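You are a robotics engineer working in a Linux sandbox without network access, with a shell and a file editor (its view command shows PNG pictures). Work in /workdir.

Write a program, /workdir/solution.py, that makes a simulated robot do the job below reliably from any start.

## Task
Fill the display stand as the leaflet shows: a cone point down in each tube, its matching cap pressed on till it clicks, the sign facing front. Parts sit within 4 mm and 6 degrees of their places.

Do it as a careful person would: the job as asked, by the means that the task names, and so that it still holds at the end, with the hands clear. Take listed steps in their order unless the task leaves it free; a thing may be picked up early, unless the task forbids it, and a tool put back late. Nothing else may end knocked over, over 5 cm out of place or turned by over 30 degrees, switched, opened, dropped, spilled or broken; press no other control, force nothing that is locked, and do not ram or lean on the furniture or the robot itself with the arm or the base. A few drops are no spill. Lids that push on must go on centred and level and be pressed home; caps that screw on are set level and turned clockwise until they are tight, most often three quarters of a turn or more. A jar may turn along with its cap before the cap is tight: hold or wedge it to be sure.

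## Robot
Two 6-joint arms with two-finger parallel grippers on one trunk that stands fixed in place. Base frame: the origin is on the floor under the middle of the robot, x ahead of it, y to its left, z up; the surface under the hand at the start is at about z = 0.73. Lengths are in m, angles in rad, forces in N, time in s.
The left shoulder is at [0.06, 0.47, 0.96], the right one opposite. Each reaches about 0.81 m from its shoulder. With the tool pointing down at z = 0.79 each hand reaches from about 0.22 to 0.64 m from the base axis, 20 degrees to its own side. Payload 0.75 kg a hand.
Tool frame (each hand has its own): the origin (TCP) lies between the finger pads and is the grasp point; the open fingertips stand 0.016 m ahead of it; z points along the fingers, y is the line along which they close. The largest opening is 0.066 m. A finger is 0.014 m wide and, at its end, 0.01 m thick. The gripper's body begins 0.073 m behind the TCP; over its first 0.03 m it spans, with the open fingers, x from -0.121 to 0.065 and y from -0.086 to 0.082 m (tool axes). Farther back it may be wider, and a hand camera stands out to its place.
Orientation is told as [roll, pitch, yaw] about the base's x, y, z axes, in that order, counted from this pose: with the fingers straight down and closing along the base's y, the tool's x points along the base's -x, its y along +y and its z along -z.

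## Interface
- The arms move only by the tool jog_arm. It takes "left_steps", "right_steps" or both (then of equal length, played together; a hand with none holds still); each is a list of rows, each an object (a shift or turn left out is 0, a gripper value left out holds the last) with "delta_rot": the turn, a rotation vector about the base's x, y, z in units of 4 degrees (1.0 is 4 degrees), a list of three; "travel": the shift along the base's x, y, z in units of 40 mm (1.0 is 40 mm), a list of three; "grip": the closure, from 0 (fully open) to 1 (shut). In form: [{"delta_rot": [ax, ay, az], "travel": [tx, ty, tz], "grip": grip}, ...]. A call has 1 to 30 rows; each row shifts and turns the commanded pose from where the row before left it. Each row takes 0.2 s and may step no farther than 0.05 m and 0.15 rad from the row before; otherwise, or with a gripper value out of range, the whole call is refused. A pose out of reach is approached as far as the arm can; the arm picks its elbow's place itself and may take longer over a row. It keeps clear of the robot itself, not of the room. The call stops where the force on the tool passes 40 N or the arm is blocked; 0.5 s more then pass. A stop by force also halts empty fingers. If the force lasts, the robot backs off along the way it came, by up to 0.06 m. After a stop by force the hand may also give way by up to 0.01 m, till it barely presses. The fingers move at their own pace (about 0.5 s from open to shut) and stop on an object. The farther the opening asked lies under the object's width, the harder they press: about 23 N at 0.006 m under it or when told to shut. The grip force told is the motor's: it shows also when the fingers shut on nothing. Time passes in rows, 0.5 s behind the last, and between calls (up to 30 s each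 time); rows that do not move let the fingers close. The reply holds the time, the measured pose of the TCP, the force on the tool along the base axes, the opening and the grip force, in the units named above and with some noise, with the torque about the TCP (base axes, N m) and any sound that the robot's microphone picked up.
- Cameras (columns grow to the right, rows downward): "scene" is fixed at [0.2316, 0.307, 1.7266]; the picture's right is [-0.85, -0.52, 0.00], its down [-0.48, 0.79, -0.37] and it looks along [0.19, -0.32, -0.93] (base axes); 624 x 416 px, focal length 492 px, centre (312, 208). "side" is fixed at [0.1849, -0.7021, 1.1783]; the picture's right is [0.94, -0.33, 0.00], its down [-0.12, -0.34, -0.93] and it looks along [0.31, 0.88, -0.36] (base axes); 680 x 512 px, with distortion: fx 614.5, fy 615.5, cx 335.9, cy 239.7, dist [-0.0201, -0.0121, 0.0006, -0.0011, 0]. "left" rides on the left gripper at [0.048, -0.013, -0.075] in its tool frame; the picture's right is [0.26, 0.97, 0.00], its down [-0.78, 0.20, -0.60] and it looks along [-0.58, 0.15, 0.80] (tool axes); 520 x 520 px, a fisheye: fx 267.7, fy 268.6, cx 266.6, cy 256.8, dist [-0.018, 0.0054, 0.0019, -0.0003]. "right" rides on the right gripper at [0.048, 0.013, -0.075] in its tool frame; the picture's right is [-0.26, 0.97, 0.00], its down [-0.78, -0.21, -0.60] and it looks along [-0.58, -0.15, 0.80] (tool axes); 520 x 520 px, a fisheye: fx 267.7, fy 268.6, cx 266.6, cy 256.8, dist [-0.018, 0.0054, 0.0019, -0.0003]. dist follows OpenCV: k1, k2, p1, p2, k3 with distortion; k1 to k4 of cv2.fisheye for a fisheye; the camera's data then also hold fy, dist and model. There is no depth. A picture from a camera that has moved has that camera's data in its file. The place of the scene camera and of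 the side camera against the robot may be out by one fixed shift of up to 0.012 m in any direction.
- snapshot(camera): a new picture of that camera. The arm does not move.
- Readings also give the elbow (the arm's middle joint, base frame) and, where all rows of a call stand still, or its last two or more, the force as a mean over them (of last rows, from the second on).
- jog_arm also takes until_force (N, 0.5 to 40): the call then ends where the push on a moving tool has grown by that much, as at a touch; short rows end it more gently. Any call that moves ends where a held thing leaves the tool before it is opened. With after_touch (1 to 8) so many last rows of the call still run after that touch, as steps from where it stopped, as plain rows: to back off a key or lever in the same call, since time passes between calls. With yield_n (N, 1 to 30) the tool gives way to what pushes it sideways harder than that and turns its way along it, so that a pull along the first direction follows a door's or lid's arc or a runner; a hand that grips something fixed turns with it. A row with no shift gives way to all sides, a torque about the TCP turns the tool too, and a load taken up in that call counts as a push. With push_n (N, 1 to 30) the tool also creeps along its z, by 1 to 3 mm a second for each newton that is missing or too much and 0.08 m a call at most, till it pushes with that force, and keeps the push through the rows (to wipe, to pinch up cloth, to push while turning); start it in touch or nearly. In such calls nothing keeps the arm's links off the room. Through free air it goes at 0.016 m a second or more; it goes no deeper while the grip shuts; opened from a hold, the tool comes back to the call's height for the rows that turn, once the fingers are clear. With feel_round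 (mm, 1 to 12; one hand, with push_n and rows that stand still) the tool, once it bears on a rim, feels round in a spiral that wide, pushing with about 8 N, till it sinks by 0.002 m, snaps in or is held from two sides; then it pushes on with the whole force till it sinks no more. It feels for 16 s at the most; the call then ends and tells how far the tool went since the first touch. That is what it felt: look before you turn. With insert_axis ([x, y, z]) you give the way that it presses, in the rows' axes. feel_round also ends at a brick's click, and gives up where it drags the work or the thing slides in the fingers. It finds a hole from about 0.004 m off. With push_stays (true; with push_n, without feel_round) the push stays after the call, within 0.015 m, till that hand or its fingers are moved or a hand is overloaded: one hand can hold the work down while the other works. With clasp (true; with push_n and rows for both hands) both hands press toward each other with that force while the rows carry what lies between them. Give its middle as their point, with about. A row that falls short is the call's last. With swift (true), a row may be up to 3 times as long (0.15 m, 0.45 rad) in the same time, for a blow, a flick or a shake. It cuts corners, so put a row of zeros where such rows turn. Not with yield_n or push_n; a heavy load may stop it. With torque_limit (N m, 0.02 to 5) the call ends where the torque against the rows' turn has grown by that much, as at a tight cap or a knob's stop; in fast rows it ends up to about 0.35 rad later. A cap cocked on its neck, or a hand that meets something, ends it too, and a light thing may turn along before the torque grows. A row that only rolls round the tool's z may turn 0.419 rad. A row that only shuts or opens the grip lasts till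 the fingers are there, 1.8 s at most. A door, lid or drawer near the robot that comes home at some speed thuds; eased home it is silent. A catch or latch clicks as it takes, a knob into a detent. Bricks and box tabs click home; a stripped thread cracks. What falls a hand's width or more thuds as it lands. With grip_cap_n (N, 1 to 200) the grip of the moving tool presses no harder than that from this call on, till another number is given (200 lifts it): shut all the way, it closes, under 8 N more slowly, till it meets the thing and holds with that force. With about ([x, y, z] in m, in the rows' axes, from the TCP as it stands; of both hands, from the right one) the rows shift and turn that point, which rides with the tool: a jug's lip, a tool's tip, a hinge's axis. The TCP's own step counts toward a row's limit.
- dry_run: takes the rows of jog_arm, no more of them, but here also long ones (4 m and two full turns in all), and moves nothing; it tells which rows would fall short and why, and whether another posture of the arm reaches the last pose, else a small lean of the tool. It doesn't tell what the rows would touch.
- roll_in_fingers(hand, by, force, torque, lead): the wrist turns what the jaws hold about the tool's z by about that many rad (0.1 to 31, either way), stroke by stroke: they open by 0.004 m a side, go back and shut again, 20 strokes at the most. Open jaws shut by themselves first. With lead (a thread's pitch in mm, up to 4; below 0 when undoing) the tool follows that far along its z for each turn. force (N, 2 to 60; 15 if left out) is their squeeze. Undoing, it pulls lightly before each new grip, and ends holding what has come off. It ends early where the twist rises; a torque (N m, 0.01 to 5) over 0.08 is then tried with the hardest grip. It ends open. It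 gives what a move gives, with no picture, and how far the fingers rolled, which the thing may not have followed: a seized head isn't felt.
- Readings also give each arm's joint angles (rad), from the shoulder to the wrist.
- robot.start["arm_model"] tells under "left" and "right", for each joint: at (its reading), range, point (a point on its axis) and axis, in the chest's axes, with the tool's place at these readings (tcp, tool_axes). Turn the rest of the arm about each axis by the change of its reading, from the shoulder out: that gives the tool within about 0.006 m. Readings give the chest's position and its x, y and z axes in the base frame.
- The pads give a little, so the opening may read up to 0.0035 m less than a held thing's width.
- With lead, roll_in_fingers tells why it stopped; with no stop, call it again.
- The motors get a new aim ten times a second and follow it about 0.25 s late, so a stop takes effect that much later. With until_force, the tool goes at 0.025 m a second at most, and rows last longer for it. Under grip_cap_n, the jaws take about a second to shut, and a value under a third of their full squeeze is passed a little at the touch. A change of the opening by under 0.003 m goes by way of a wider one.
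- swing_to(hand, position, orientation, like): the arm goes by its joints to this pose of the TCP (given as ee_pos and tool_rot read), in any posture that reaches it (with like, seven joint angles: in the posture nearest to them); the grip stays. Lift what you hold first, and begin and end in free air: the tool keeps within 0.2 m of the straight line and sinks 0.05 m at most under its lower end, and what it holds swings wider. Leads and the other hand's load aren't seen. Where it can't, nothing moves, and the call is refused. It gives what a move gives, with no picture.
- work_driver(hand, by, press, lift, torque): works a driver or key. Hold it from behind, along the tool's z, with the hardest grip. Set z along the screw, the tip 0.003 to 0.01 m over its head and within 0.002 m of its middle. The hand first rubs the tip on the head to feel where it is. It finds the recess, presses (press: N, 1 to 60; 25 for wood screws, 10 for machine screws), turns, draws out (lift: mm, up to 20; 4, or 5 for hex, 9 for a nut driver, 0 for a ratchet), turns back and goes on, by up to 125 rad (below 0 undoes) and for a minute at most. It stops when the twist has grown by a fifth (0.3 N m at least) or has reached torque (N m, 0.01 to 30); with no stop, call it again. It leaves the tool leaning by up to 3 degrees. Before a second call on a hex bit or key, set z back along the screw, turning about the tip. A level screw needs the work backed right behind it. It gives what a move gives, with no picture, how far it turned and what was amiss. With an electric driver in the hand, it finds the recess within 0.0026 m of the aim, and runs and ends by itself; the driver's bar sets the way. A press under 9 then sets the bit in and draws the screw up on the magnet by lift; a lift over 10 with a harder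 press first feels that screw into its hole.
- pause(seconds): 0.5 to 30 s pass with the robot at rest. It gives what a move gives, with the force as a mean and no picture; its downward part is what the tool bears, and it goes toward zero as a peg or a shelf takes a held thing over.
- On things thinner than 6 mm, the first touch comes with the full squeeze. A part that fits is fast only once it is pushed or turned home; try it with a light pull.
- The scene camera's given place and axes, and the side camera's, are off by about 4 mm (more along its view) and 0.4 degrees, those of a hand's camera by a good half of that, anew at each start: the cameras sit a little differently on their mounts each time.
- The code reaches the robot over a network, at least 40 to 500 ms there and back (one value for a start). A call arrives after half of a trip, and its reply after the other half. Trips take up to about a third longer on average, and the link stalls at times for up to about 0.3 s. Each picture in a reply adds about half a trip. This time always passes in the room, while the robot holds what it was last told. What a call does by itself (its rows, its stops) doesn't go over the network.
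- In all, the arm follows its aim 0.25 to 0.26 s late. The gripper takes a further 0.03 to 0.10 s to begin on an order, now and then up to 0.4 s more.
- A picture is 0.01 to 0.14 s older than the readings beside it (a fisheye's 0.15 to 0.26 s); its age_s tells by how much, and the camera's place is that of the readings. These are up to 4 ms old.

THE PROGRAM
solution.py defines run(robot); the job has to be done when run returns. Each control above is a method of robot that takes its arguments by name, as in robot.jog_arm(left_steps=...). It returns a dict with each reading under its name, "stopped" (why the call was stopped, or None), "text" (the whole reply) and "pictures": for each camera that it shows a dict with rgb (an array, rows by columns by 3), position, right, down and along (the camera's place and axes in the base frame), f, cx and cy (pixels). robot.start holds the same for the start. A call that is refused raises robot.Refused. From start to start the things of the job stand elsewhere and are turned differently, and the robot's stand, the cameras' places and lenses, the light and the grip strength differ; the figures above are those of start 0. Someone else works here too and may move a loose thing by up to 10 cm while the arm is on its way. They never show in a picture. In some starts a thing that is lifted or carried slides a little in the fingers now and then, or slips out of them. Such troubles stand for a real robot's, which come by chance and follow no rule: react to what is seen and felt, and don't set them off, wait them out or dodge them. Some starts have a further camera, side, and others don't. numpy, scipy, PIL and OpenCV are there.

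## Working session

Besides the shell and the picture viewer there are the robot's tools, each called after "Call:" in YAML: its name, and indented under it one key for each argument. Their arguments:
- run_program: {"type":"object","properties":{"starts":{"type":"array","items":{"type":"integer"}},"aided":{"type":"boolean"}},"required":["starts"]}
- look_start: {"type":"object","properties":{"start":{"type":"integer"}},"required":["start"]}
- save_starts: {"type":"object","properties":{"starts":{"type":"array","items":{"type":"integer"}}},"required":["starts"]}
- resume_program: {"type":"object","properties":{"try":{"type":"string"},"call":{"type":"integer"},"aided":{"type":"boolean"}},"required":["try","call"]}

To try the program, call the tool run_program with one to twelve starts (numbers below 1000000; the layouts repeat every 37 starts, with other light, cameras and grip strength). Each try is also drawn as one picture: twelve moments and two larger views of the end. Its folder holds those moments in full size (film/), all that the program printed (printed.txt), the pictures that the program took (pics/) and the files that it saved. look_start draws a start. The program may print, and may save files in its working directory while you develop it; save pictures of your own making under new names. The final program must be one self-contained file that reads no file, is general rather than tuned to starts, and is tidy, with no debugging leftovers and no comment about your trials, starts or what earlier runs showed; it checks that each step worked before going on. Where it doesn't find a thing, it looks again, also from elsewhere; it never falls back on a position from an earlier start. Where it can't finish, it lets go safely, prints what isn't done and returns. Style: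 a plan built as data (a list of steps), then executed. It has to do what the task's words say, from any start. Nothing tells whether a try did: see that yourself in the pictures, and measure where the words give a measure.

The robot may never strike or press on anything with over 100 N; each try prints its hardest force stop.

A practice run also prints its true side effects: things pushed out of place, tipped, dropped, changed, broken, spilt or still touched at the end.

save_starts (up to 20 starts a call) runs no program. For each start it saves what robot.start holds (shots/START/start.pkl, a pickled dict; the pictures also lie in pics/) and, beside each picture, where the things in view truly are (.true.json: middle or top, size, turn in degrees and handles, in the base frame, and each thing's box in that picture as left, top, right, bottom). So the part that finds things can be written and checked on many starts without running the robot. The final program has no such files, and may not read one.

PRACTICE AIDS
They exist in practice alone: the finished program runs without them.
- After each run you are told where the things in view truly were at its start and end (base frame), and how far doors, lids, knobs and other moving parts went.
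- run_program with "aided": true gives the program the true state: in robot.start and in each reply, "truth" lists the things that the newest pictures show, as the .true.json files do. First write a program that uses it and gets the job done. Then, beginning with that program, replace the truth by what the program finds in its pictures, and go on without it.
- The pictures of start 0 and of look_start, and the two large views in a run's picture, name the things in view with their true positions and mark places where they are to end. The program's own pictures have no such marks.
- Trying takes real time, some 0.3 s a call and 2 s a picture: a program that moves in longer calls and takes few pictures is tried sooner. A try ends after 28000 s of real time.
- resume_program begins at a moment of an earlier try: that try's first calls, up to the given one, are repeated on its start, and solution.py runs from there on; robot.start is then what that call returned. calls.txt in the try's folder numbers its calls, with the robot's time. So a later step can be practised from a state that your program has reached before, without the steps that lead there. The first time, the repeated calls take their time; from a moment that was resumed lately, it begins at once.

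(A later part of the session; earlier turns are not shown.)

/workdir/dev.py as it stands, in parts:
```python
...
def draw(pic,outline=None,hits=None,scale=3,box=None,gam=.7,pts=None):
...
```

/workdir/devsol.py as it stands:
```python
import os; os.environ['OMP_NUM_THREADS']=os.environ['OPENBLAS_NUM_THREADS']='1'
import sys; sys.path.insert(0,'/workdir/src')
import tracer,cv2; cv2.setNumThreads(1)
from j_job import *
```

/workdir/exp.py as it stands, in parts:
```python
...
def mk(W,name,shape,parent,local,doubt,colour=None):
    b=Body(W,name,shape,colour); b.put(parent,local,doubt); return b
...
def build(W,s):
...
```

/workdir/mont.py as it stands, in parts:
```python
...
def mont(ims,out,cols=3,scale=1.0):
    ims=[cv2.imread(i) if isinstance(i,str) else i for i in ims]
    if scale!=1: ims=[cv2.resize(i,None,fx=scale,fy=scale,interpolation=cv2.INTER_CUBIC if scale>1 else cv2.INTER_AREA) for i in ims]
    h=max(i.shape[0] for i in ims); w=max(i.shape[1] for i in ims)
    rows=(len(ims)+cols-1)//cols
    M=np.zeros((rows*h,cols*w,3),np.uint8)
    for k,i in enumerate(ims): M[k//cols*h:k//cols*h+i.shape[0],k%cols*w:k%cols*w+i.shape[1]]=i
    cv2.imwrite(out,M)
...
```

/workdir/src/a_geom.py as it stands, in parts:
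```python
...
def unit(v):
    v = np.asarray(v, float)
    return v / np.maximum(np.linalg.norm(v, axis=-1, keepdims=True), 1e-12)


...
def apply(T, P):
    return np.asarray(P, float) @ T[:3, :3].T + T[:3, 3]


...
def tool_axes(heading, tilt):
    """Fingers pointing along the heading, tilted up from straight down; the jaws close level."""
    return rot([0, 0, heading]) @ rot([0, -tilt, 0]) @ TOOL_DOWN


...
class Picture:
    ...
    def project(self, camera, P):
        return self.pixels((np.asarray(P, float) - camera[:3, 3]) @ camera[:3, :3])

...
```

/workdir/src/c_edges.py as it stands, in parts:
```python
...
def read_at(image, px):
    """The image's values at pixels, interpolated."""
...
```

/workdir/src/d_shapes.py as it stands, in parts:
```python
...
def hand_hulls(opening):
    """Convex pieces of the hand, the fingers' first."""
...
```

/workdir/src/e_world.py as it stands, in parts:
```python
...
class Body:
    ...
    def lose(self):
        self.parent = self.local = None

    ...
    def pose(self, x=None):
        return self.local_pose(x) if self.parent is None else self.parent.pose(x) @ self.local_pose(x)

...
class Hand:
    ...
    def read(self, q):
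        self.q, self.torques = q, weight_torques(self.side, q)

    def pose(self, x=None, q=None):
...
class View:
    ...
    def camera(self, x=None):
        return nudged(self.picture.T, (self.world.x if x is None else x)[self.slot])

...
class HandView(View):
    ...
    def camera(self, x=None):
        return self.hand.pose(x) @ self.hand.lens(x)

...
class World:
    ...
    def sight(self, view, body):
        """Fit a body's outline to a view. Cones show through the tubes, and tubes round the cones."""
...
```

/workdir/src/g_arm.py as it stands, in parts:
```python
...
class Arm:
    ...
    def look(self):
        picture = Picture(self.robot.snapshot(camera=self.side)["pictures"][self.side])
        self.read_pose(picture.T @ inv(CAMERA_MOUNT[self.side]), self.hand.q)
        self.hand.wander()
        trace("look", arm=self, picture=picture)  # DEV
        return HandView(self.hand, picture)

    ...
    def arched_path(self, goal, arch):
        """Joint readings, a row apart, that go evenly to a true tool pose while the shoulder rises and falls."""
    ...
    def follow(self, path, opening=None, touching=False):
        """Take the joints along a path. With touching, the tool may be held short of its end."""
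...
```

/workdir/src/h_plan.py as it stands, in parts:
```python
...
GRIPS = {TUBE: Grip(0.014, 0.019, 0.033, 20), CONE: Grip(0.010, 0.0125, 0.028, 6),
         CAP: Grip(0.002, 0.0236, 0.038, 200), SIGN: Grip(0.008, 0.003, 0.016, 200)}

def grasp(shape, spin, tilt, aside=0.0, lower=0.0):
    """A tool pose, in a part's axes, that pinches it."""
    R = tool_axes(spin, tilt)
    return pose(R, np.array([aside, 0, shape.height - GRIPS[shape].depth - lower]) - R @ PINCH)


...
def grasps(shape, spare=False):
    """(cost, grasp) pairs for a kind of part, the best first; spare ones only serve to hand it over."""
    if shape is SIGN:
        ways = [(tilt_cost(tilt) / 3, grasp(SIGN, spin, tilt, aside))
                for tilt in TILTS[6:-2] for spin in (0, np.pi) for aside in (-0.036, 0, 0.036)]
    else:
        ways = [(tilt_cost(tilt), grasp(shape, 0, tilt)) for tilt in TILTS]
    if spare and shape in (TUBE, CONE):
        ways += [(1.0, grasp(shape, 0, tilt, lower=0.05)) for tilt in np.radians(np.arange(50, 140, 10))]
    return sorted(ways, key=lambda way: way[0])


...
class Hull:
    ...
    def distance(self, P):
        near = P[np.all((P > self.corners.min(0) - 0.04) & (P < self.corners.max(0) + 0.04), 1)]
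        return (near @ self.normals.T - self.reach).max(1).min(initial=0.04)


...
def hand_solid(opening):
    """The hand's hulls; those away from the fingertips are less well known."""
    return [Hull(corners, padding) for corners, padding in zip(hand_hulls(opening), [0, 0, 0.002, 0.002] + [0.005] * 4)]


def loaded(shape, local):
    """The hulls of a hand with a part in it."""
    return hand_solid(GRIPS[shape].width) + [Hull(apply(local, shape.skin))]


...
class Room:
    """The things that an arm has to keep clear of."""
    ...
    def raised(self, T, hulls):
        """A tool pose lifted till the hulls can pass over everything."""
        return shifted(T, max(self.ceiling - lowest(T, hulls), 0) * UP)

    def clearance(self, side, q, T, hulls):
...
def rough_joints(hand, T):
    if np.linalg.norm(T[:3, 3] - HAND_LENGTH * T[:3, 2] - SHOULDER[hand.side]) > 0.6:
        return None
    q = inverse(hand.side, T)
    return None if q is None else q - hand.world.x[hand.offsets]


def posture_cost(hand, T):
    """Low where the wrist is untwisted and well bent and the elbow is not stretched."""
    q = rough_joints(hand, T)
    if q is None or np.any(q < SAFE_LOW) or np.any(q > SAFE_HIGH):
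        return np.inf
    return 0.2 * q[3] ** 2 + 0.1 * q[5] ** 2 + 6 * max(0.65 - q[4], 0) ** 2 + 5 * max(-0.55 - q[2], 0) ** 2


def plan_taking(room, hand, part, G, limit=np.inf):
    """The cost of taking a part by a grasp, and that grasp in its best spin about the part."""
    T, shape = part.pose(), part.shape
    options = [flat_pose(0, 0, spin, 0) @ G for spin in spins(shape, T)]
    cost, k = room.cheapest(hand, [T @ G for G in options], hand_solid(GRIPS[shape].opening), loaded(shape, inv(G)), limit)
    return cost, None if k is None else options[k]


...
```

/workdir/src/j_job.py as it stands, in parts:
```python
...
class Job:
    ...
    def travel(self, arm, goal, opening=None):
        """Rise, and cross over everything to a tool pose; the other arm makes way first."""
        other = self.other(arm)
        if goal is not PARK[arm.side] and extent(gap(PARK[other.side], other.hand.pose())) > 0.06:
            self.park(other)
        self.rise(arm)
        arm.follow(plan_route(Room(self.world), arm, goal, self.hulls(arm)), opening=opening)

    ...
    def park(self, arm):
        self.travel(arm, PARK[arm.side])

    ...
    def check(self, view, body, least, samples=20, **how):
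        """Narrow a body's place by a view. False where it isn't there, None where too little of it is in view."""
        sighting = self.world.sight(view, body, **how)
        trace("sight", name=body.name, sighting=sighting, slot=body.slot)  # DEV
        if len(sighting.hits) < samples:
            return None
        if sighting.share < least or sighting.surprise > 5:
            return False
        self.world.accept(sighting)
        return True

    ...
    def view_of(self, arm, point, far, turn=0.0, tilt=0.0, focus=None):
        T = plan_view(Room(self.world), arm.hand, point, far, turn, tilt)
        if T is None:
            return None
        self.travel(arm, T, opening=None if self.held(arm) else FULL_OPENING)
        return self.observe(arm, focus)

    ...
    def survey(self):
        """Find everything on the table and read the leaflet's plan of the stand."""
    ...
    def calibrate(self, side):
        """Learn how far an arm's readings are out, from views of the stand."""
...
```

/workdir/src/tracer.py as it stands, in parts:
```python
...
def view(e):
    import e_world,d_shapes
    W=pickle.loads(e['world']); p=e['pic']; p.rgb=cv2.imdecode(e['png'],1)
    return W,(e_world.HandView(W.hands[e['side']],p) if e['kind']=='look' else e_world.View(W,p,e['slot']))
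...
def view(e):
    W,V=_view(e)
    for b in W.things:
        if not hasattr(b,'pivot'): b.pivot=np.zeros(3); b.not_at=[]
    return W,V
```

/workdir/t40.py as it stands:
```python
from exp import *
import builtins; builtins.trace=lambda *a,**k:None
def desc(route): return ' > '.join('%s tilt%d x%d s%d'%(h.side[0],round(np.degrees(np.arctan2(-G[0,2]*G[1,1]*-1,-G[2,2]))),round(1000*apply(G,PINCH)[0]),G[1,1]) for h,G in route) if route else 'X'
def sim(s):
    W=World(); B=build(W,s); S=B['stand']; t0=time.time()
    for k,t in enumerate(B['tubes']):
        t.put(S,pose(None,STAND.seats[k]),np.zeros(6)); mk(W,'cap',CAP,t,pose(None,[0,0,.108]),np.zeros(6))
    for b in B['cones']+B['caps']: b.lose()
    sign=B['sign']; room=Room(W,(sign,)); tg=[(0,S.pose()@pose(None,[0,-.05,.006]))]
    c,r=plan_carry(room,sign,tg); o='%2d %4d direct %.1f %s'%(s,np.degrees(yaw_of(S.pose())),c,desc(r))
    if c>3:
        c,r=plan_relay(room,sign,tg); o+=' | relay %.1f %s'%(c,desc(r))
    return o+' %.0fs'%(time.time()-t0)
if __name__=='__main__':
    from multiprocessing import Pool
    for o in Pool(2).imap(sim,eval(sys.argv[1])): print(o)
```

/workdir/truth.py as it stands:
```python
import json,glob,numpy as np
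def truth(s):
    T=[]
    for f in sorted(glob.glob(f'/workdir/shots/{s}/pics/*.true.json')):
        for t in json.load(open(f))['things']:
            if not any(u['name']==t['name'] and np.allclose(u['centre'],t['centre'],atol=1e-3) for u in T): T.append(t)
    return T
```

```bash
cd /workdir; sed -i 's/SIGN: Grip(0.008, 0.003, 0.016, 200)/SIGN: Grip(0.006, 0.003, 0.01, 200)/; s/for aside in (-0.036, 0, 0.036)/for aside in (-0.038, 0, 0.038)/' src/h_plan.py; sed -i 's/\[0,-.05,.006\]/[0,-.05,.008]/' t40.py; timeout 570 python t40.py "range(37)"
```

```text
 0 -172 direct inf X | relay inf X 6s
 1  172 direct inf X | relay 6.1 r tilt0 x-38 s-1 > l tilt55 x38 s-1 3s
 2  -89 direct 4.5 r tilt50 x38 s-1 | relay 5.4 r tilt0 x38 s1 > l tilt55 x-38 s1 3s
 3  -57 direct inf X | relay 8.0 r tilt0 x38 s1 > l tilt55 x-38 s1 > r tilt50 x38 s-1 8s
 4  -71 direct inf X | relay 8.3 r tilt-5 x0 s1 > l tilt50 x-38 s1 4s
 5 -171 direct inf X | relay 5.5 r tilt0 x-38 s-1 > l tilt55 x38 s-1 3s
 6  -87 direct 5.2 r tilt50 x38 s-1 | relay 5.5 r tilt20 x38 s-1 > l tilt55 x-38 s1 4s
 7  -80 direct inf X | relay 7.7 r tilt-5 x0 s1 > l tilt50 x-38 s1 4s
 8  -20 direct 5.3 r tilt50 x-38 s1 | relay 5.3 r tilt20 x38 s-1 > l tilt55 x-38 s1 5s
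 9 -122 direct inf X | relay 5.8 r tilt0 x38 s1 > l tilt55 x-38 s1 4s
10   -3 direct inf X | relay inf X 7s
11  -89 direct 5.2 r tilt55 x38 s-1 | relay 6.4 r tilt0 x38 s1 > l tilt55 x-38 s1 4s
12  -84 direct 4.4 r tilt50 x38 s-1 | relay 5.6 r tilt20 x38 s-1 > l tilt55 x-38 s1 4s
13 -178 direct inf X | relay 5.9 r tilt5 x0 s-1 > l tilt60 x38 s-1 3s
14   50 direct inf X | relay inf X 5s
15  163 direct inf X | relay 6.1 r tilt0 x-38 s-1 > l tilt55 x38 s-1 4s
16  -29 direct 5.1 r tilt50 x38 s-1 | relay 8.1 r tilt10 x38 s-1 > l tilt65 x-38 s0 > r tilt50 x38 s-1 7s
17   13 direct 5.3 r tilt50 x-38 s1 | relay 5.2 r tilt20 x38 s-1 > l tilt55 x-38 s1 4s
18  -10 direct inf X | relay inf X 6s
19   23 direct inf X | relay 8.2 r tilt0 x0 s-1 > l tilt55 x38 s-1 > r tilt55 x-38 s1 5s
20   42 direct inf X | relay inf X 4s
21   89 direct inf X | relay 5.3 r tilt0 x0 s-1 > l tilt55 x38 s-1 3s
22  102 direct 5.4 r tilt50 x-38 s1 | relay 6.3 r tilt0 x-38 s-1 > l tilt55 x38 s-1 4s
23  -87 direct inf X | relay 5.3 r tilt0 x0 s1 > l tilt55 x-38 s1 3s
24 -115 direct inf X | relay 5.4 r tilt25 x38 s-1 > l tilt55 x-38 s1 3s
25  -94 direct 4.7 r tilt55 x38 s-1 | relay 5.9 r tilt0 x38 s1 > l tilt55 x-38 s1 4s
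26 -119 direct inf X | relay 5.6 r tilt0 x38 s1 > l tilt55 x-38 s1 4s
27 -136 direct inf X | relay 5.1 r tilt20 x38 s-1 > l tilt55 x-38 s1 4s
28 -123 direct inf X | relay 5.2 r tilt20 x38 s-1 > l tilt55 x-38 s1 4s
29  -95 direct inf X | relay 6.0 r tilt0 x38 s1 > l tilt55 x-38 s1 3s
30 -119 direct inf X | relay 5.0 r tilt20 x38 s-1 > l tilt55 x-38 s1 4s
31   69 direct inf X | relay 8.3 r tilt0 x-38 s-1 > l tilt55 x38 s-1 > r tilt55 x-38 s1 6s
32   92 direct 4.2 r tilt55 x-38 s1 | relay 5.3 r tilt0 x-38 s-1 > l tilt55 x38 s-1 3s
33  -69 direct 4.6 r tilt50 x38 s-1 | relay 8.3 r tilt0 x38 s1 > l tilt55 x-38 s1 > r tilt50 x38 s-1 6s
34 -119 direct inf X | relay 5.7 r tilt15 x38 s-1 > l tilt60 x-38 s1 4s
35   -4 direct inf X | relay 5.2 r tilt20 x38 s-1 > l tilt55 x-38 s1 4s
36   35 direct inf X | relay inf X 5s
```

```bash
cd /workdir; cat > t41.py <<'E'
from exp import *
def setup(s):
    W=World(); B=build(W,s); S=B['stand']
    for k,t in enumerate(B['tubes']):
        t.put(S,pose(None,STAND.seats[k]),np.zeros(6)); mk(W,'cap',CAP,t,pose(None,[0,0,.108]),np.zeros(6))
    for b in B['cones']+B['caps']: b.lose()
    return W,B,S
if __name__=='__main__':
 for s in eval(sys.argv[1]):
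  W,B,S=setup(s); sign=B['sign']; room=Room(W,(sign,)); hulls=hand_solid(.01)
  for spin,aside in ((0,-.038),(np.pi,.038)):
   for hand in W.hands.values():
    o=''
    for tilt in (40,45,50,55,60):
      G=grasp(SIGN,spin,np.radians(tilt),aside); T=S.pose()@pose(None,[0,-.05,.008])@G; q=rough_joints(hand,T)
      if q is None: o+=' | -'; continue
      P=apply(inv(T),room.points); d=[h.distance(P) for h in hulls]
      o+=' | p%.1f c%.0f(%d:%.0f) t%.1f'%(max(posture_cost(hand,T),posture_cost(hand,room.raised(T,loaded(SIGN,inv(G))))),1000*room.clearance(hand.side,q,T,hulls),np.argmin(d),1000*min(d),plan_taking(room,hand,sign,G)[0])
    if 'p' in o: print(s,aside,hand.side[0],o)
E
python t41.py "[0,10,14,18,20,36,29,7,3,4]"
```

```text
0 0.038 l  | p0.6 c-3(3:-3) tinf | p0.7 c1(3:1) tinf | p0.8 c3(1:3) tinf | p0.9 c3(1:3) tinf | p1.0 c3(1:3) tinf
0 0.038 r  | pinf c-3(3:-3) t0.5 | pinf c1(3:1) t0.7 | pinf c3(1:3) t0.9 | pinf c3(1:3) t1.0 | pinf c3(1:3) t1.2
10 -0.038 l  | p0.6 c-3(2:-3) tinf | p0.7 c1(2:1) tinf | p0.8 c-3(0:3) tinf | p0.9 c-16(0:3) tinf | p1.0 c-23(0:3) tinf
10 -0.038 r  | p0.5 c-3(2:-3) t0.6 | p0.6 c1(2:1) t0.6 | p0.6 c-3(0:3) t0.6 | p0.7 c-16(0:3) t0.7 | p0.8 c-23(0:3) t0.7
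14 -0.038 r  | p0.5 c-3(2:-3) tinf | pinf c1(2:1) tinf | pinf c3(0:3) tinf | pinf c-0(5:-0) tinf | pinf c-8(5:-8) tinf
18 -0.038 l  | p0.6 c-49(2:-3) tinf | p0.7 c-55(2:1) tinf | p0.8 c-61(0:3) tinf | p0.8 c-64(0:3) tinf | p0.9 c-65(0:3) tinf
18 -0.038 r  | p0.6 c-49(2:-3) t0.8 | p0.6 c-55(2:1) t0.8 | p0.7 c-61(0:3) tinf | p0.7 c-64(0:3) tinf | p0.8 c-65(0:3) tinf
18 0.038 r  | pinf c-3(3:-3) tinf | pinf c1(3:1) tinf | pinf c3(1:3) tinf | pinf c-0(5:-0) tinf | -
20 -0.038 r  | p0.9 c-3(2:-3) tinf | pinf c1(2:1) tinf | pinf c3(0:3) tinf | pinf c3(0:3) tinf | pinf c3(0:3) tinf
36 -0.038 r  | p0.6 c-3(2:-3) tinf | p1.1 c1(2:1) tinf | pinf c3(0:3) tinf | p2.0 c-0(5:-0) tinf | p2.0 c-7(5:-7) tinf
29 -0.038 l  | p0.5 c-3(2:-3) tinf | p0.6 c1(2:1) tinf | p0.7 c3(0:3) tinf | p0.9 c3(0:3) tinf | p1.0 c1(5:1) tinf
29 0.038 r  | p0.5 c-3(3:-3) tinf | p0.6 c1(3:1) tinf | p0.8 c3(1:3) tinf | p1.0 c3(1:3) tinf | p1.2 c3(1:3) tinf
7 -0.038 l  | p1.7 c-3(2:-3) tinf | p1.7 c1(2:1) tinf | p1.8 c3(0:3) tinf | pinf c3(0:3) tinf | pinf c3(0:3) tinf
7 0.038 r  | p0.5 c-3(3:-3) t1.3 | p0.7 c1(3:1) t1.4 | p0.9 c3(1:3) tinf | p1.0 c3(1:3) tinf | p1.2 c3(1:3) tinf
3 -0.038 l  | pinf c-15(2:-3) tinf | pinf c-22(2:1) tinf | pinf c-25(0:3) tinf | pinf c-34(0:3) tinf | pinf c-38(0:3) tinf
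3 0.038 r  | p0.4 c-3(3:-3) t0.6 | p0.5 c1(3:1) t0.7 | p0.6 c3(1:3) tinf | p0.6 c-0(5:-0) tinf | p0.7 c-8(5:-8) tinf
4 -0.038 l  | pinf c-3(2:-3) tinf | pinf c1(2:1) tinf | p2.3 c3(0:3) tinf | pinf c3(0:3) tinf | pinf c3(0:3) tinf
4 0.038 r  | p0.6 c-3(3:-3) t1.8 | p0.7 c1(3:1) tinf | p0.8 c3(1:3) tinf | p0.9 c-0(5:-0) tinf | p0.9 c-7(5:-7) tinf
```

```bash
cd /workdir; cat > t42.py <<'E'
from t41 import *
W,B,S=setup(29); sign=B['sign']
for n in ('tube rack','cone rack','holder'): B[n].lose()
room=Room(W,(sign,)); hulls=hand_solid(.009)
for lower in (0,-.004):
 for aside in (0,-.02,-.038):
  print('lower',lower,'aside',aside)
  for lean in (0,4,8,12,16):
    o=''
    for tilt in (-20,-10,0,10,20,30,35,40,45,50,55):
      T=S.pose()@pose(rot([np.radians(lean),0,0]),[0,-.05,.012])@pose(None,[0,0,-.003])@grasp(SIGN,0,np.radians(tilt),aside,lower)
      P=apply(inv(T),room.points); d=[h.distance(P) for h in hulls]; o+=' %3.0f(%d)'%(1000*min(d),np.argmin(d))
    print('  %2d'%lean,o)
E
python t42.py
```

```text
lower 0 aside 0
   0  -22(4) -15(4) -11(5) -14(4) -20(4) -26(4) -26(4) -26(4) -24(4) -17(4) -12(4)
   4  -20(4) -13(4)  -7(4) -12(4) -18(4) -24(4) -24(4) -24(4) -23(4) -17(4) -13(4)
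   8  -17(4) -11(4)  -4(4) -10(4) -15(4) -21(4) -22(4) -21(4) -20(4) -18(4) -12(4)
  12  -14(4)  -8(4)  -1(4)  -6(4) -13(4) -18(4) -18(4) -18(4) -18(4) -16(4) -14(4)
  16  -10(4)  -4(4)   3(4)  -3(4) -10(4) -14(4) -15(4) -15(4) -14(4) -13(4) -11(4)
lower 0 aside -0.02
   0  -22(4) -13(4) -11(5) -14(4) -17(4) -16(4) -15(4) -13(4)  -9(4)  -5(2)  -3(2)
   4  -20(4) -11(4)  -7(4) -12(4) -14(4) -14(4) -13(4) -11(4)  -8(4)  -3(4)   1(2)
   8  -17(4)  -8(4)  -4(4)  -9(4) -11(4) -11(4) -10(4)  -8(4)  -6(4)  -3(4)   3(4)
  12  -15(4)  -4(4)  -1(4)  -5(4)  -8(4)  -8(4)  -7(4)  -5(4)  -3(4)  -1(4)   3(4)
  16  -12(4)  -1(4)   3(4)  -1(4)  -4(4)  -4(4)  -3(4)  -2(4)  -0(4)   2(4)   5(4)
lower 0 aside -0.038
   0  -21(4) -14(4) -10(2) -11(4) -11(4)  -7(2)  -5(4)  -3(2)   1(2)   3(2)   4(0)
   4  -18(4) -13(4)  -7(4)  -9(4)  -8(4)  -5(4)  -2(4)   1(4)   4(2)   6(0)   5(0)
   8  -15(4) -11(4)  -4(4)  -5(4)  -5(4)  -2(4)   0(4)   3(4)   7(4)   7(0)   7(0)
  12  -12(4)  -7(4)  -1(4)  -2(4)  -1(4)   1(4)   3(4)   6(4)   9(4)   9(0)   9(0)
  16   -8(4)  -3(4)   3(4)   2(4)   3(4)   5(4)   7(4)   9(4)  12(0)  11(0)  10(0)
lower -0.004 aside 0
   0  -18(4) -12(4) -10(2) -12(5) -16(4) -23(4) -23(4) -23(4) -22(4) -18(4) -13(4)
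   4  -17(4) -10(4)  -5(5)  -8(4) -14(4) -20(4) -21(4) -21(4) -20(4) -18(4) -12(4)
   8  -14(4)  -7(4)  -0(4)  -6(4) -12(4) -18(4) -18(4) -18(4) -17(4) -16(4) -14(4)
  12  -11(4)  -4(4)   3(4)  -3(4) -10(4) -14(4) -15(4) -15(4) -15(4) -13(4) -11(4)
  16   -7(4)  -1(4)   7(4)   0(4)  -7(4) -11(4) -12(4) -12(4) -12(4) -11(4)  -9(4)
lower -0.004 aside -0.02
   0  -19(4) -10(2) -10(2) -10(4) -13(4) -13(4) -12(4) -10(4)  -7(4)  -5(2)  -4(2)
   4  -16(4)  -7(4)  -5(5)  -8(4) -10(4) -10(4)  -9(4)  -8(4)  -6(4)  -3(4)   2(2)
   8  -14(4)  -4(4)  -0(4)  -5(4)  -7(4)  -8(4)  -7(4)  -5(4)  -3(4)  -1(4)   3(4)
  12  -12(4)  -1(4)   3(4)  -1(4)  -4(4)  -4(4)  -4(4)  -2(4)  -1(4)   2(4)   5(4)
  16   -9(4)   2(4)   7(4)   3(4)   0(4)  -1(4)  -0(4)   1(4)   3(4)   5(4)   7(4)
lower -0.004 aside -0.038
   0  -17(4) -12(4) -10(2) -10(2) -11(2)  -7(2)  -4(2)  -2(2)  -1(2)   3(2)   5(0)
   4  -15(4) -10(4)  -4(2)  -5(4)  -4(4)  -1(2)   0(2)   1(2)   4(2)   6(2)   9(0)
   8  -11(4)  -7(4)  -0(4)  -2(4)  -1(4)   1(4)   4(4)   6(4)   9(2)   9(2)  10(0)
  12   -8(4)  -3(4)   3(4)   2(4)   2(4)   5(4)   7(4)   9(4)  12(4)  13(0)  12(0)
  16   -4(4)   1(4)   7(4)   6(4)   6(4)   8(4)  10(4)  12(4)  15(0)  14(0)  14(0)
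```

```bash
cd /workdir; cat > solution.py <<'E'
from devsol import *
def run(robot):
    job=Job(robot); job.survey(); job.calibrate('right'); job.calibrate('left')
    L,R=job.arms['left'],job.arms['right']
    job.park(L)
    # the sign from both sides
    sign=job.parts[-1]
    for turn,tilt in ((0,.3),(2.4,.0),(-2.4,0)):
        try: job.view_of(R,sign.top+(.05*unit(sign.top-SHOULDER['right'])*[1,1,0] if turn else 0),.14,turn,tilt,focus=job.holder)
        except Trouble as t: print(t)
    job.park(R)
    # the right hand from several sides
    for yaw,roll in ((0,0),(np.pi/2,0),(np.pi/4,0),(0,.9)):
        T=pose(rot([roll,0,0])@tool_axes(yaw,0),[.36,-.1,.93])
        job.travel(R,T,opening=.009)
        for head,tilt,z in ((-np.pi/2,.95,.0),(-np.pi/2,1.3,-.07)):
            A=tool_axes(head,tilt); P=pose(A,np.array([.36,.045,.97+z]))
            try:
                L.follow(L.arched_path(P,0.)); L.look()
            except Trouble as t: print(yaw,t)
E
python - <<'E'
s=open('/workdir/src/j_job.py').read()
s=s.replace("sighting = self.world.sight(view, body, **how)","sighting = self.world.sight(view, body)")
open('/workdir/src/j_job.py','w').write(s)
E
```

```text
(no output)
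```

Call:
run_program:
  starts: [7]

```text
start 7: the program crashed; ended at 0 s after 0 calls; force stops 0; side effects: none; picture: runs/014_start7/film.png
truly, at the start (base frame, m): display stand middle [0.362, 0.084, 0.758], turned -80.0 degrees; clear tube middle [0.432, 0.334, 0.795], turned -82.0 degrees; brown cone middle [0.366, -0.127, 0.792], turned -93.0 degrees; clear tube middle [0.438, 0.289, 0.795], turned -82.0 degrees; white cone middle [0.276, -0.121, 0.792], turned -93.0 degrees; clear tube middle [0.445, 0.243, 0.795], turned -82.0 degrees; pink cone middle [0.321, -0.124, 0.792], turned -93.0 degrees; clear tube middle [0.477, 0.341, 0.795], turned -82.0 degrees; brown cone middle [0.364, -0.165, 0.792], turned -93.0 degrees; clear tube middle [0.484, 0.295, 0.795], turned -82.0 degrees; white cone middle [0.274, -0.159, 0.792], turned -93.0 degrees; clear tube middle [0.49, 0.25, 0.795], turned -82.0 degrees; pink cone middle [0.319, -0.162, 0.792], turned -93.0 degrees; sign middle [0.372, -0.294, 0.757], turned -113.0 degrees; brown cap middle [0.202, 0.17, 0.738], turned -70.0 degrees; white cap middle [0.342, 0.37, 0.738], turned -105.0 degrees
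truly, at the end (base frame, m): display stand middle [0.362, 0.084, 0.758], turned -80.0 degrees; clear tube middle [0.432, 0.334, 0.795], turned -82.0 degrees; brown cone middle [0.366, -0.127, 0.792], turned -93.0 degrees; clear tube middle [0.438, 0.289, 0.795], turned -82.0 degrees; white cone middle [0.276, -0.121, 0.792], turned -93.0 degrees; clear tube middle [0.445, 0.243, 0.795], turned -82.0 degrees; pink cone middle [0.321, -0.124, 0.792], turned -93.0 degrees; clear tube middle [0.477, 0.341, 0.795], turned -82.0 degrees; brown cone middle [0.364, -0.165, 0.792], turned -93.0 degrees; clear tube middle [0.484, 0.295, 0.795], turned -82.0 degrees; white cone middle [0.274, -0.159, 0.792], turned -93.0 degrees; clear tube middle [0.49, 0.25, 0.795], turned -82.0 degrees; pink cone middle [0.319, -0.162, 0.792], turned -93.0 degrees; sign middle [0.372, -0.294, 0.757], turned -113.0 degrees; brown cap middle [0.202, 0.17, 0.738], turned -70.0 degrees; white cap middle [0.342, 0.37, 0.738], turned -105.0 degrees
Traceback (most recent call last):
  File "solution.py", line 1, in <module>
    from devsol import *
ModuleNotFoundError: No module named 'devsol'
```

```bash
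cd /workdir; sed -i '1d' solution.py; cat devsol.py solution.py > s.tmp; mv s.tmp solution.py; head -8 solution.py
```

```text
import os; os.environ['OMP_NUM_THREADS']=os.environ['OPENBLAS_NUM_THREADS']='1'
import sys; sys.path.insert(0,'/workdir/src')
import tracer,cv2; cv2.setNumThreads(1)
from j_job import *
def run(robot):
    job=Job(robot); job.survey(); job.calibrate('right'); job.calibrate('left')
    L,R=job.arms['left'],job.arms['right']
    job.park(L)
```

Call:
run_program:
  starts: [7]

```text
start 7: the program ran to its end; ended at 171 s after 53 calls; force stops 0; side effects: none; picture: runs/015_start7/film.png
truly, at the start (base frame, m): display stand middle [0.362, 0.084, 0.758], turned -80.0 degrees; clear tube middle [0.432, 0.334, 0.795], turned -82.0 degrees; brown cone middle [0.366, -0.127, 0.792], turned -93.0 degrees; clear tube middle [0.438, 0.289, 0.795], turned -82.0 degrees; white cone middle [0.276, -0.121, 0.792], turned -93.0 degrees; clear tube middle [0.445, 0.243, 0.795], turned -82.0 degrees; pink cone middle [0.321, -0.124, 0.792], turned -93.0 degrees; clear tube middle [0.477, 0.341, 0.795], turned -82.0 degrees; brown cone middle [0.364, -0.165, 0.792], turned -93.0 degrees; clear tube middle [0.484, 0.295, 0.795], turned -82.0 degrees; white cone middle [0.274, -0.159, 0.792], turned -93.0 degrees; clear tube middle [0.49, 0.25, 0.795], turned -82.0 degrees; pink cone middle [0.319, -0.162, 0.792], turned -93.0 degrees; sign middle [0.372, -0.294, 0.757], turned -113.0 degrees; brown cap middle [0.202, 0.17, 0.738], turned -70.0 degrees; white cap middle [0.342, 0.37, 0.738], turned -105.0 degrees
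truly, at the end (base frame, m): display stand middle [0.362, 0.084, 0.758], turned -80.0 degrees; clear tube middle [0.432, 0.334, 0.795], turned -82.0 degrees; brown cone middle [0.366, -0.127, 0.792], turned -93.0 degrees; clear tube middle [0.438, 0.289, 0.795], turned -82.0 degrees; white cone middle [0.276, -0.121, 0.792], turned -93.0 degrees; clear tube middle [0.445, 0.243, 0.795], turned -82.0 degrees; pink cone middle [0.321, -0.124, 0.792], turned -93.0 degrees; clear tube middle [0.477, 0.341, 0.795], turned -82.0 degrees; brown cone middle [0.364, -0.165, 0.792], turned -93.0 degrees; clear tube middle [0.484, 0.295, 0.795], turned -82.0 degrees; white cone middle [0.274, -0.159, 0.792], turned -93.0 degrees; clear tube middle [0.49, 0.25, 0.795], turned -82.0 degrees; pink cone middle [0.319, -0.162, 0.792], turned -93.0 degrees; sign middle [0.372, -0.294, 0.757], turned -113.0 degrees; brown cap middle [0.202, 0.17, 0.738], turned -70.0 degrees; white cap middle [0.342, 0.37, 0.738], turned -105.0 degrees
```

```bash
cd /workdir; grep -A3 "look [0-9]* " runs/015_start7/log.txt | grep "look\|holder" | tr '\n' ';' | cut -c1-900; cat > t43.py <<'E'
from exp import *
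L=[e for e in tracer.read('runs/015_start7') if e['kind'] in('look','room')]
ims=[]
for e in L[int(sys.argv[1]):int(sys.argv[2])]:
    W,V=tracer.view(e); H=W.hands['right']; im=draw(V.picture,pts=np.zeros((0,2)),scale=1,box=(0,0,520,520),gam=.55)
    if e['side']=='left':
      for c in hand_hulls(H.opening):
        for a,b in itertools.combinations(range(len(c)),2):
            if (a//4==b//4 and (a^b)in(1,2)) or b-a==4:
                px=V.picture.project(V.camera(),apply(H.pose(),np.linspace(c[a],c[b],12))); cv2.polylines(im,[px.round().astype(np.int32)],0,(0,255,255),1)
    cv2.putText(im,str(e['n']),(5,20),0,.6,(0,255,255),2); ims.append(im)
mont(ims,'v/m.png',3)
E
python t43.py 7 19
```

```text
  look 0 room;  look 1 right;  look 2 right;  look 3 right;  look 4 left;  look 5 left;  look 6 left;  look 7 right;    sign holder 0.97/103 s1.2 x 4.1 -7.1 0.0 0.0 -0.0 -40.1;  look 8 right;    sign holder 0.98/90 s1.3 x 4.6 -7.4 0.0 0.0 0.0 -39.4;  look 9 right;    sign holder 0.97/104 s1.3 x 4.5 -7.3 0.0 0.0 -0.0 -40.7;  look 10 left;  look 11 left;  look 12 left;  look 13 left;  look 14 left;  look 15 left;  look 16 left;  look 17 left;
```

View /workdir/v/m.png

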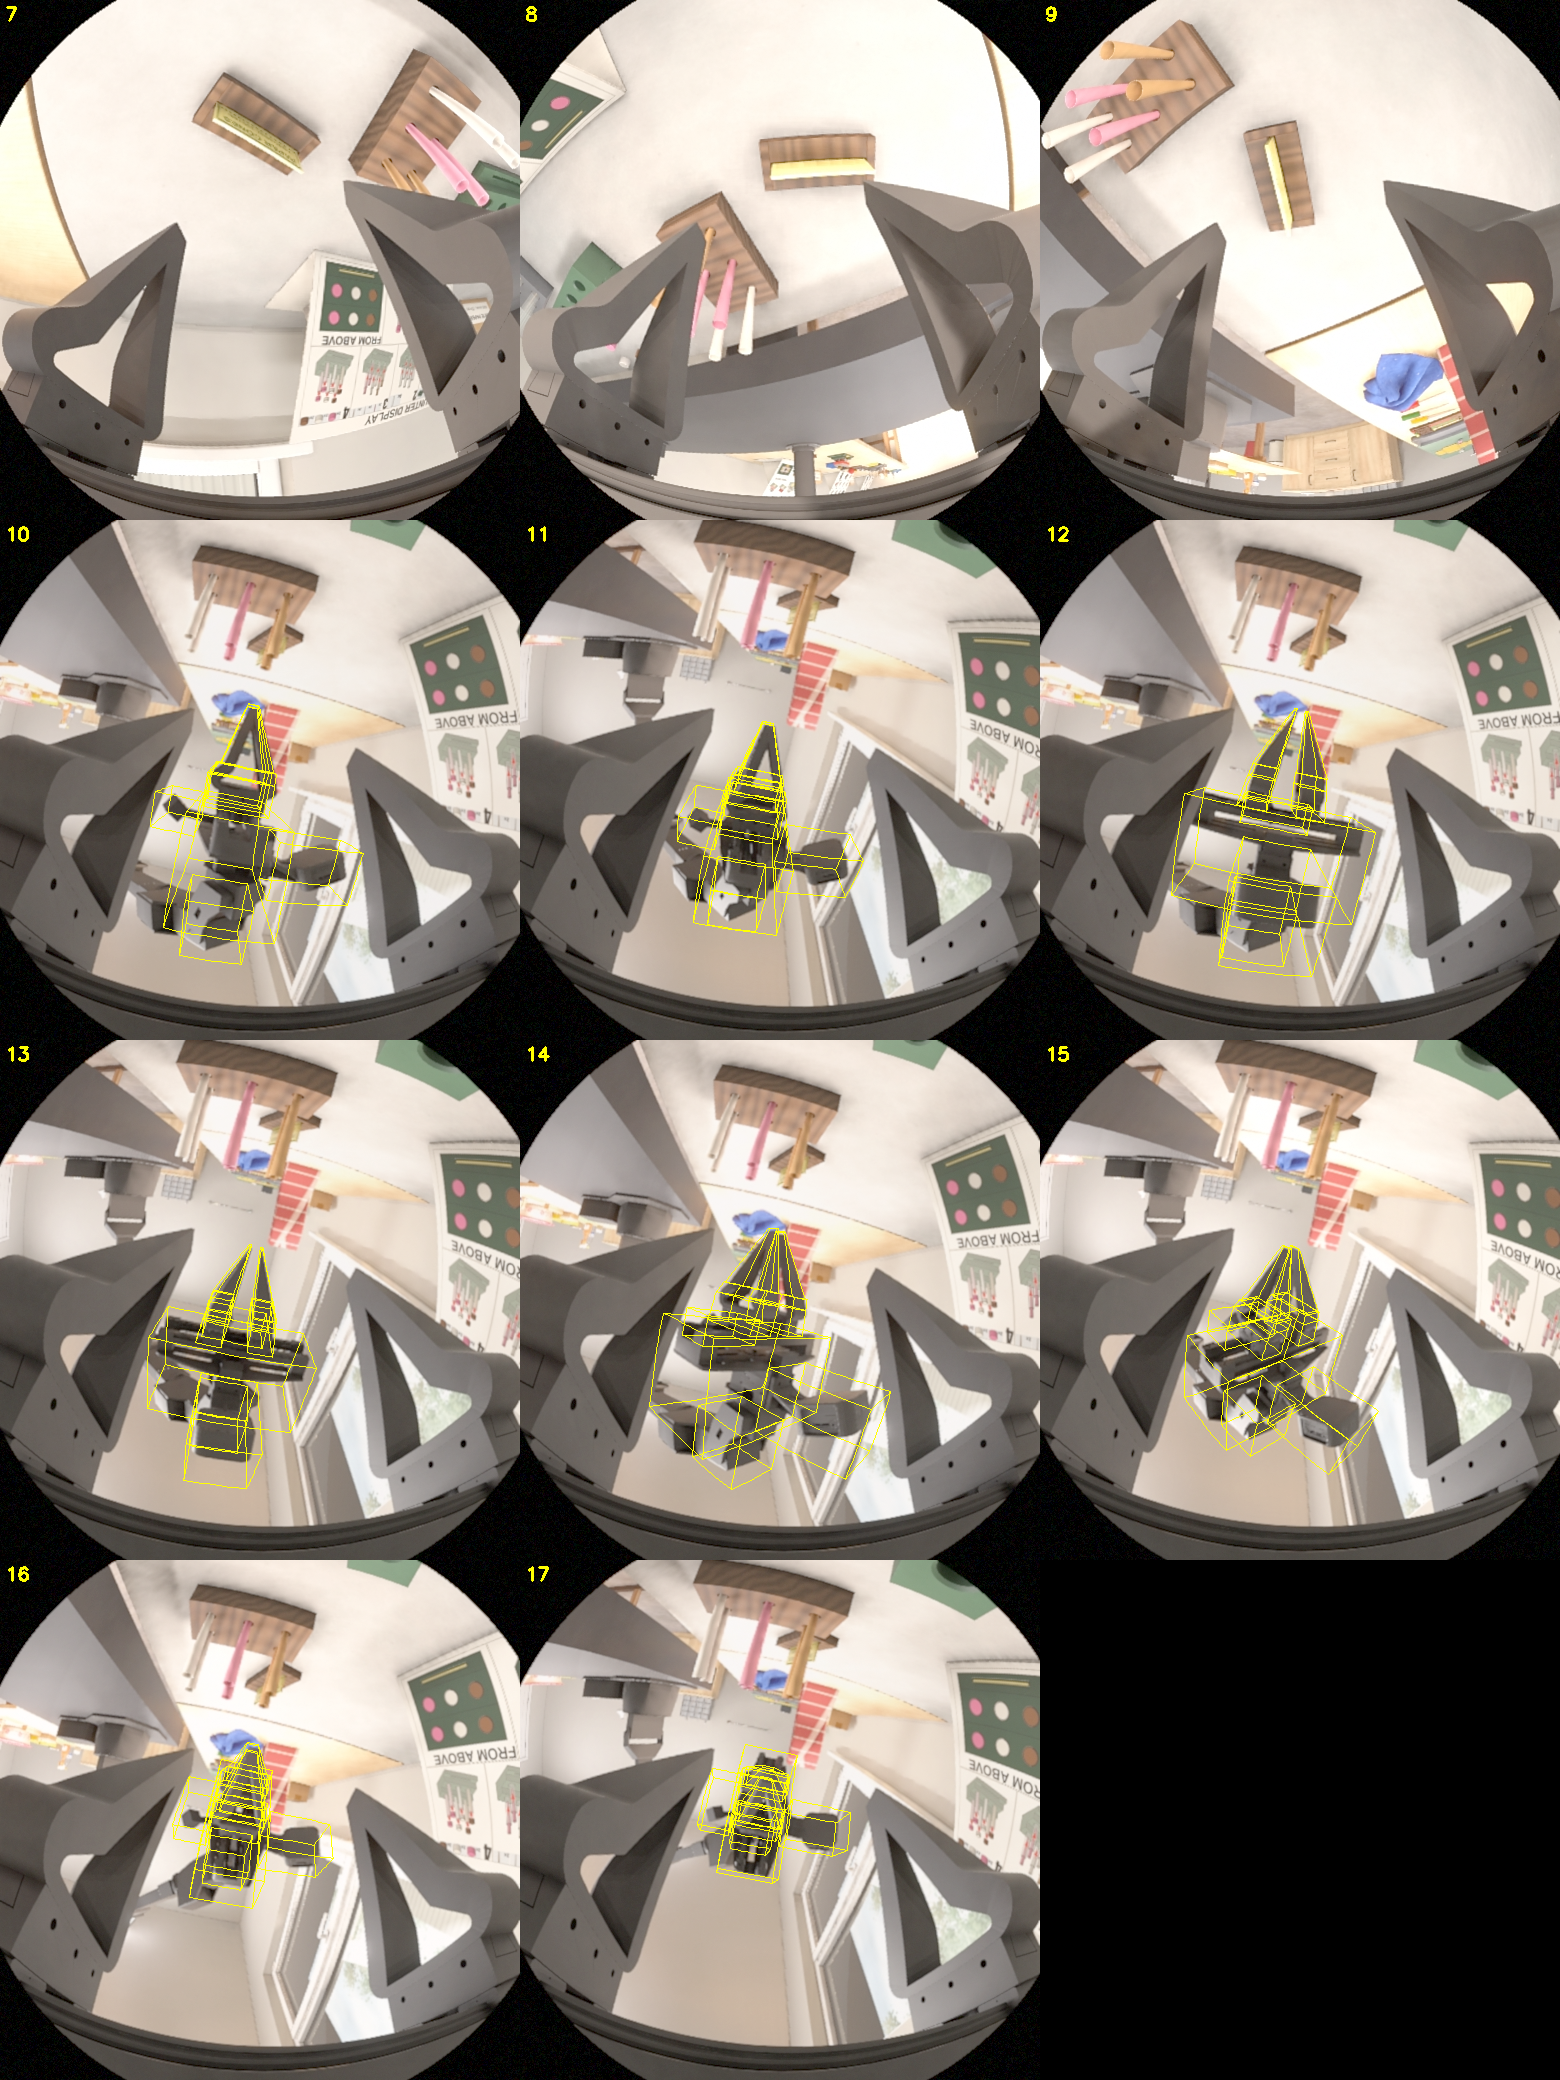

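```bash
cd /workdir; cat > t43.py <<'E'
from exp import *
L=[e for e in tracer.read('runs/015_start7') if e['kind'] in('look','room')]
ims=[]
# rectify onto planes of the tool: (look, u axis, v axis, fixed axis value)
for n,u,w in ((10,0,0.),(11,0,0.),(11,0,.075),(12,1,0.),(13,1,0.),(13,1,.048)):
    W,V=tracer.view(L[n]); H=W.hands['right']; eye=apply(inv(H.pose()),V.camera()[:3,3])
    a=np.arange(-.13,.1,.0005); z=np.arange(-.2,.025,.0005); A,Z=np.meshgrid(a,z); P=np.zeros(A.shape+(3,)); P[...,u]=A; P[...,2]=Z; P[...,1-u]=w*np.sign(eye[1-u])
    im=read_at(V.picture.rgb,V.picture.project(V.camera(),apply(H.pose(),P)))[...,::-1]; im=np.ascontiguousarray((255*(im/255.)**.5).astype(np.uint8))
    for k in range(-12,10,2):
        x=int((k*.01+.13)/.0005); im[::6,x]=(0,255,255); cv2.putText(im,str(k),(x-8,440),0,.35,(0,0,255),1)
    for k in range(-20,3,2):
        y=int((k*.01+.2)/.0005); im[y,::6]=(0,255,255); cv2.putText(im,str(k),(2,y+4),0,.35,(0,0,255),1)
    cv2.putText(im,'%d %s eye %s'%(n,'xy'[u],(eye*100).round()),(30,15),0,.5,(255,0,0),1); ims.append(im)
mont(ims,'v/m.png',3)
E
python t43.py
```

```text
(no output)
```

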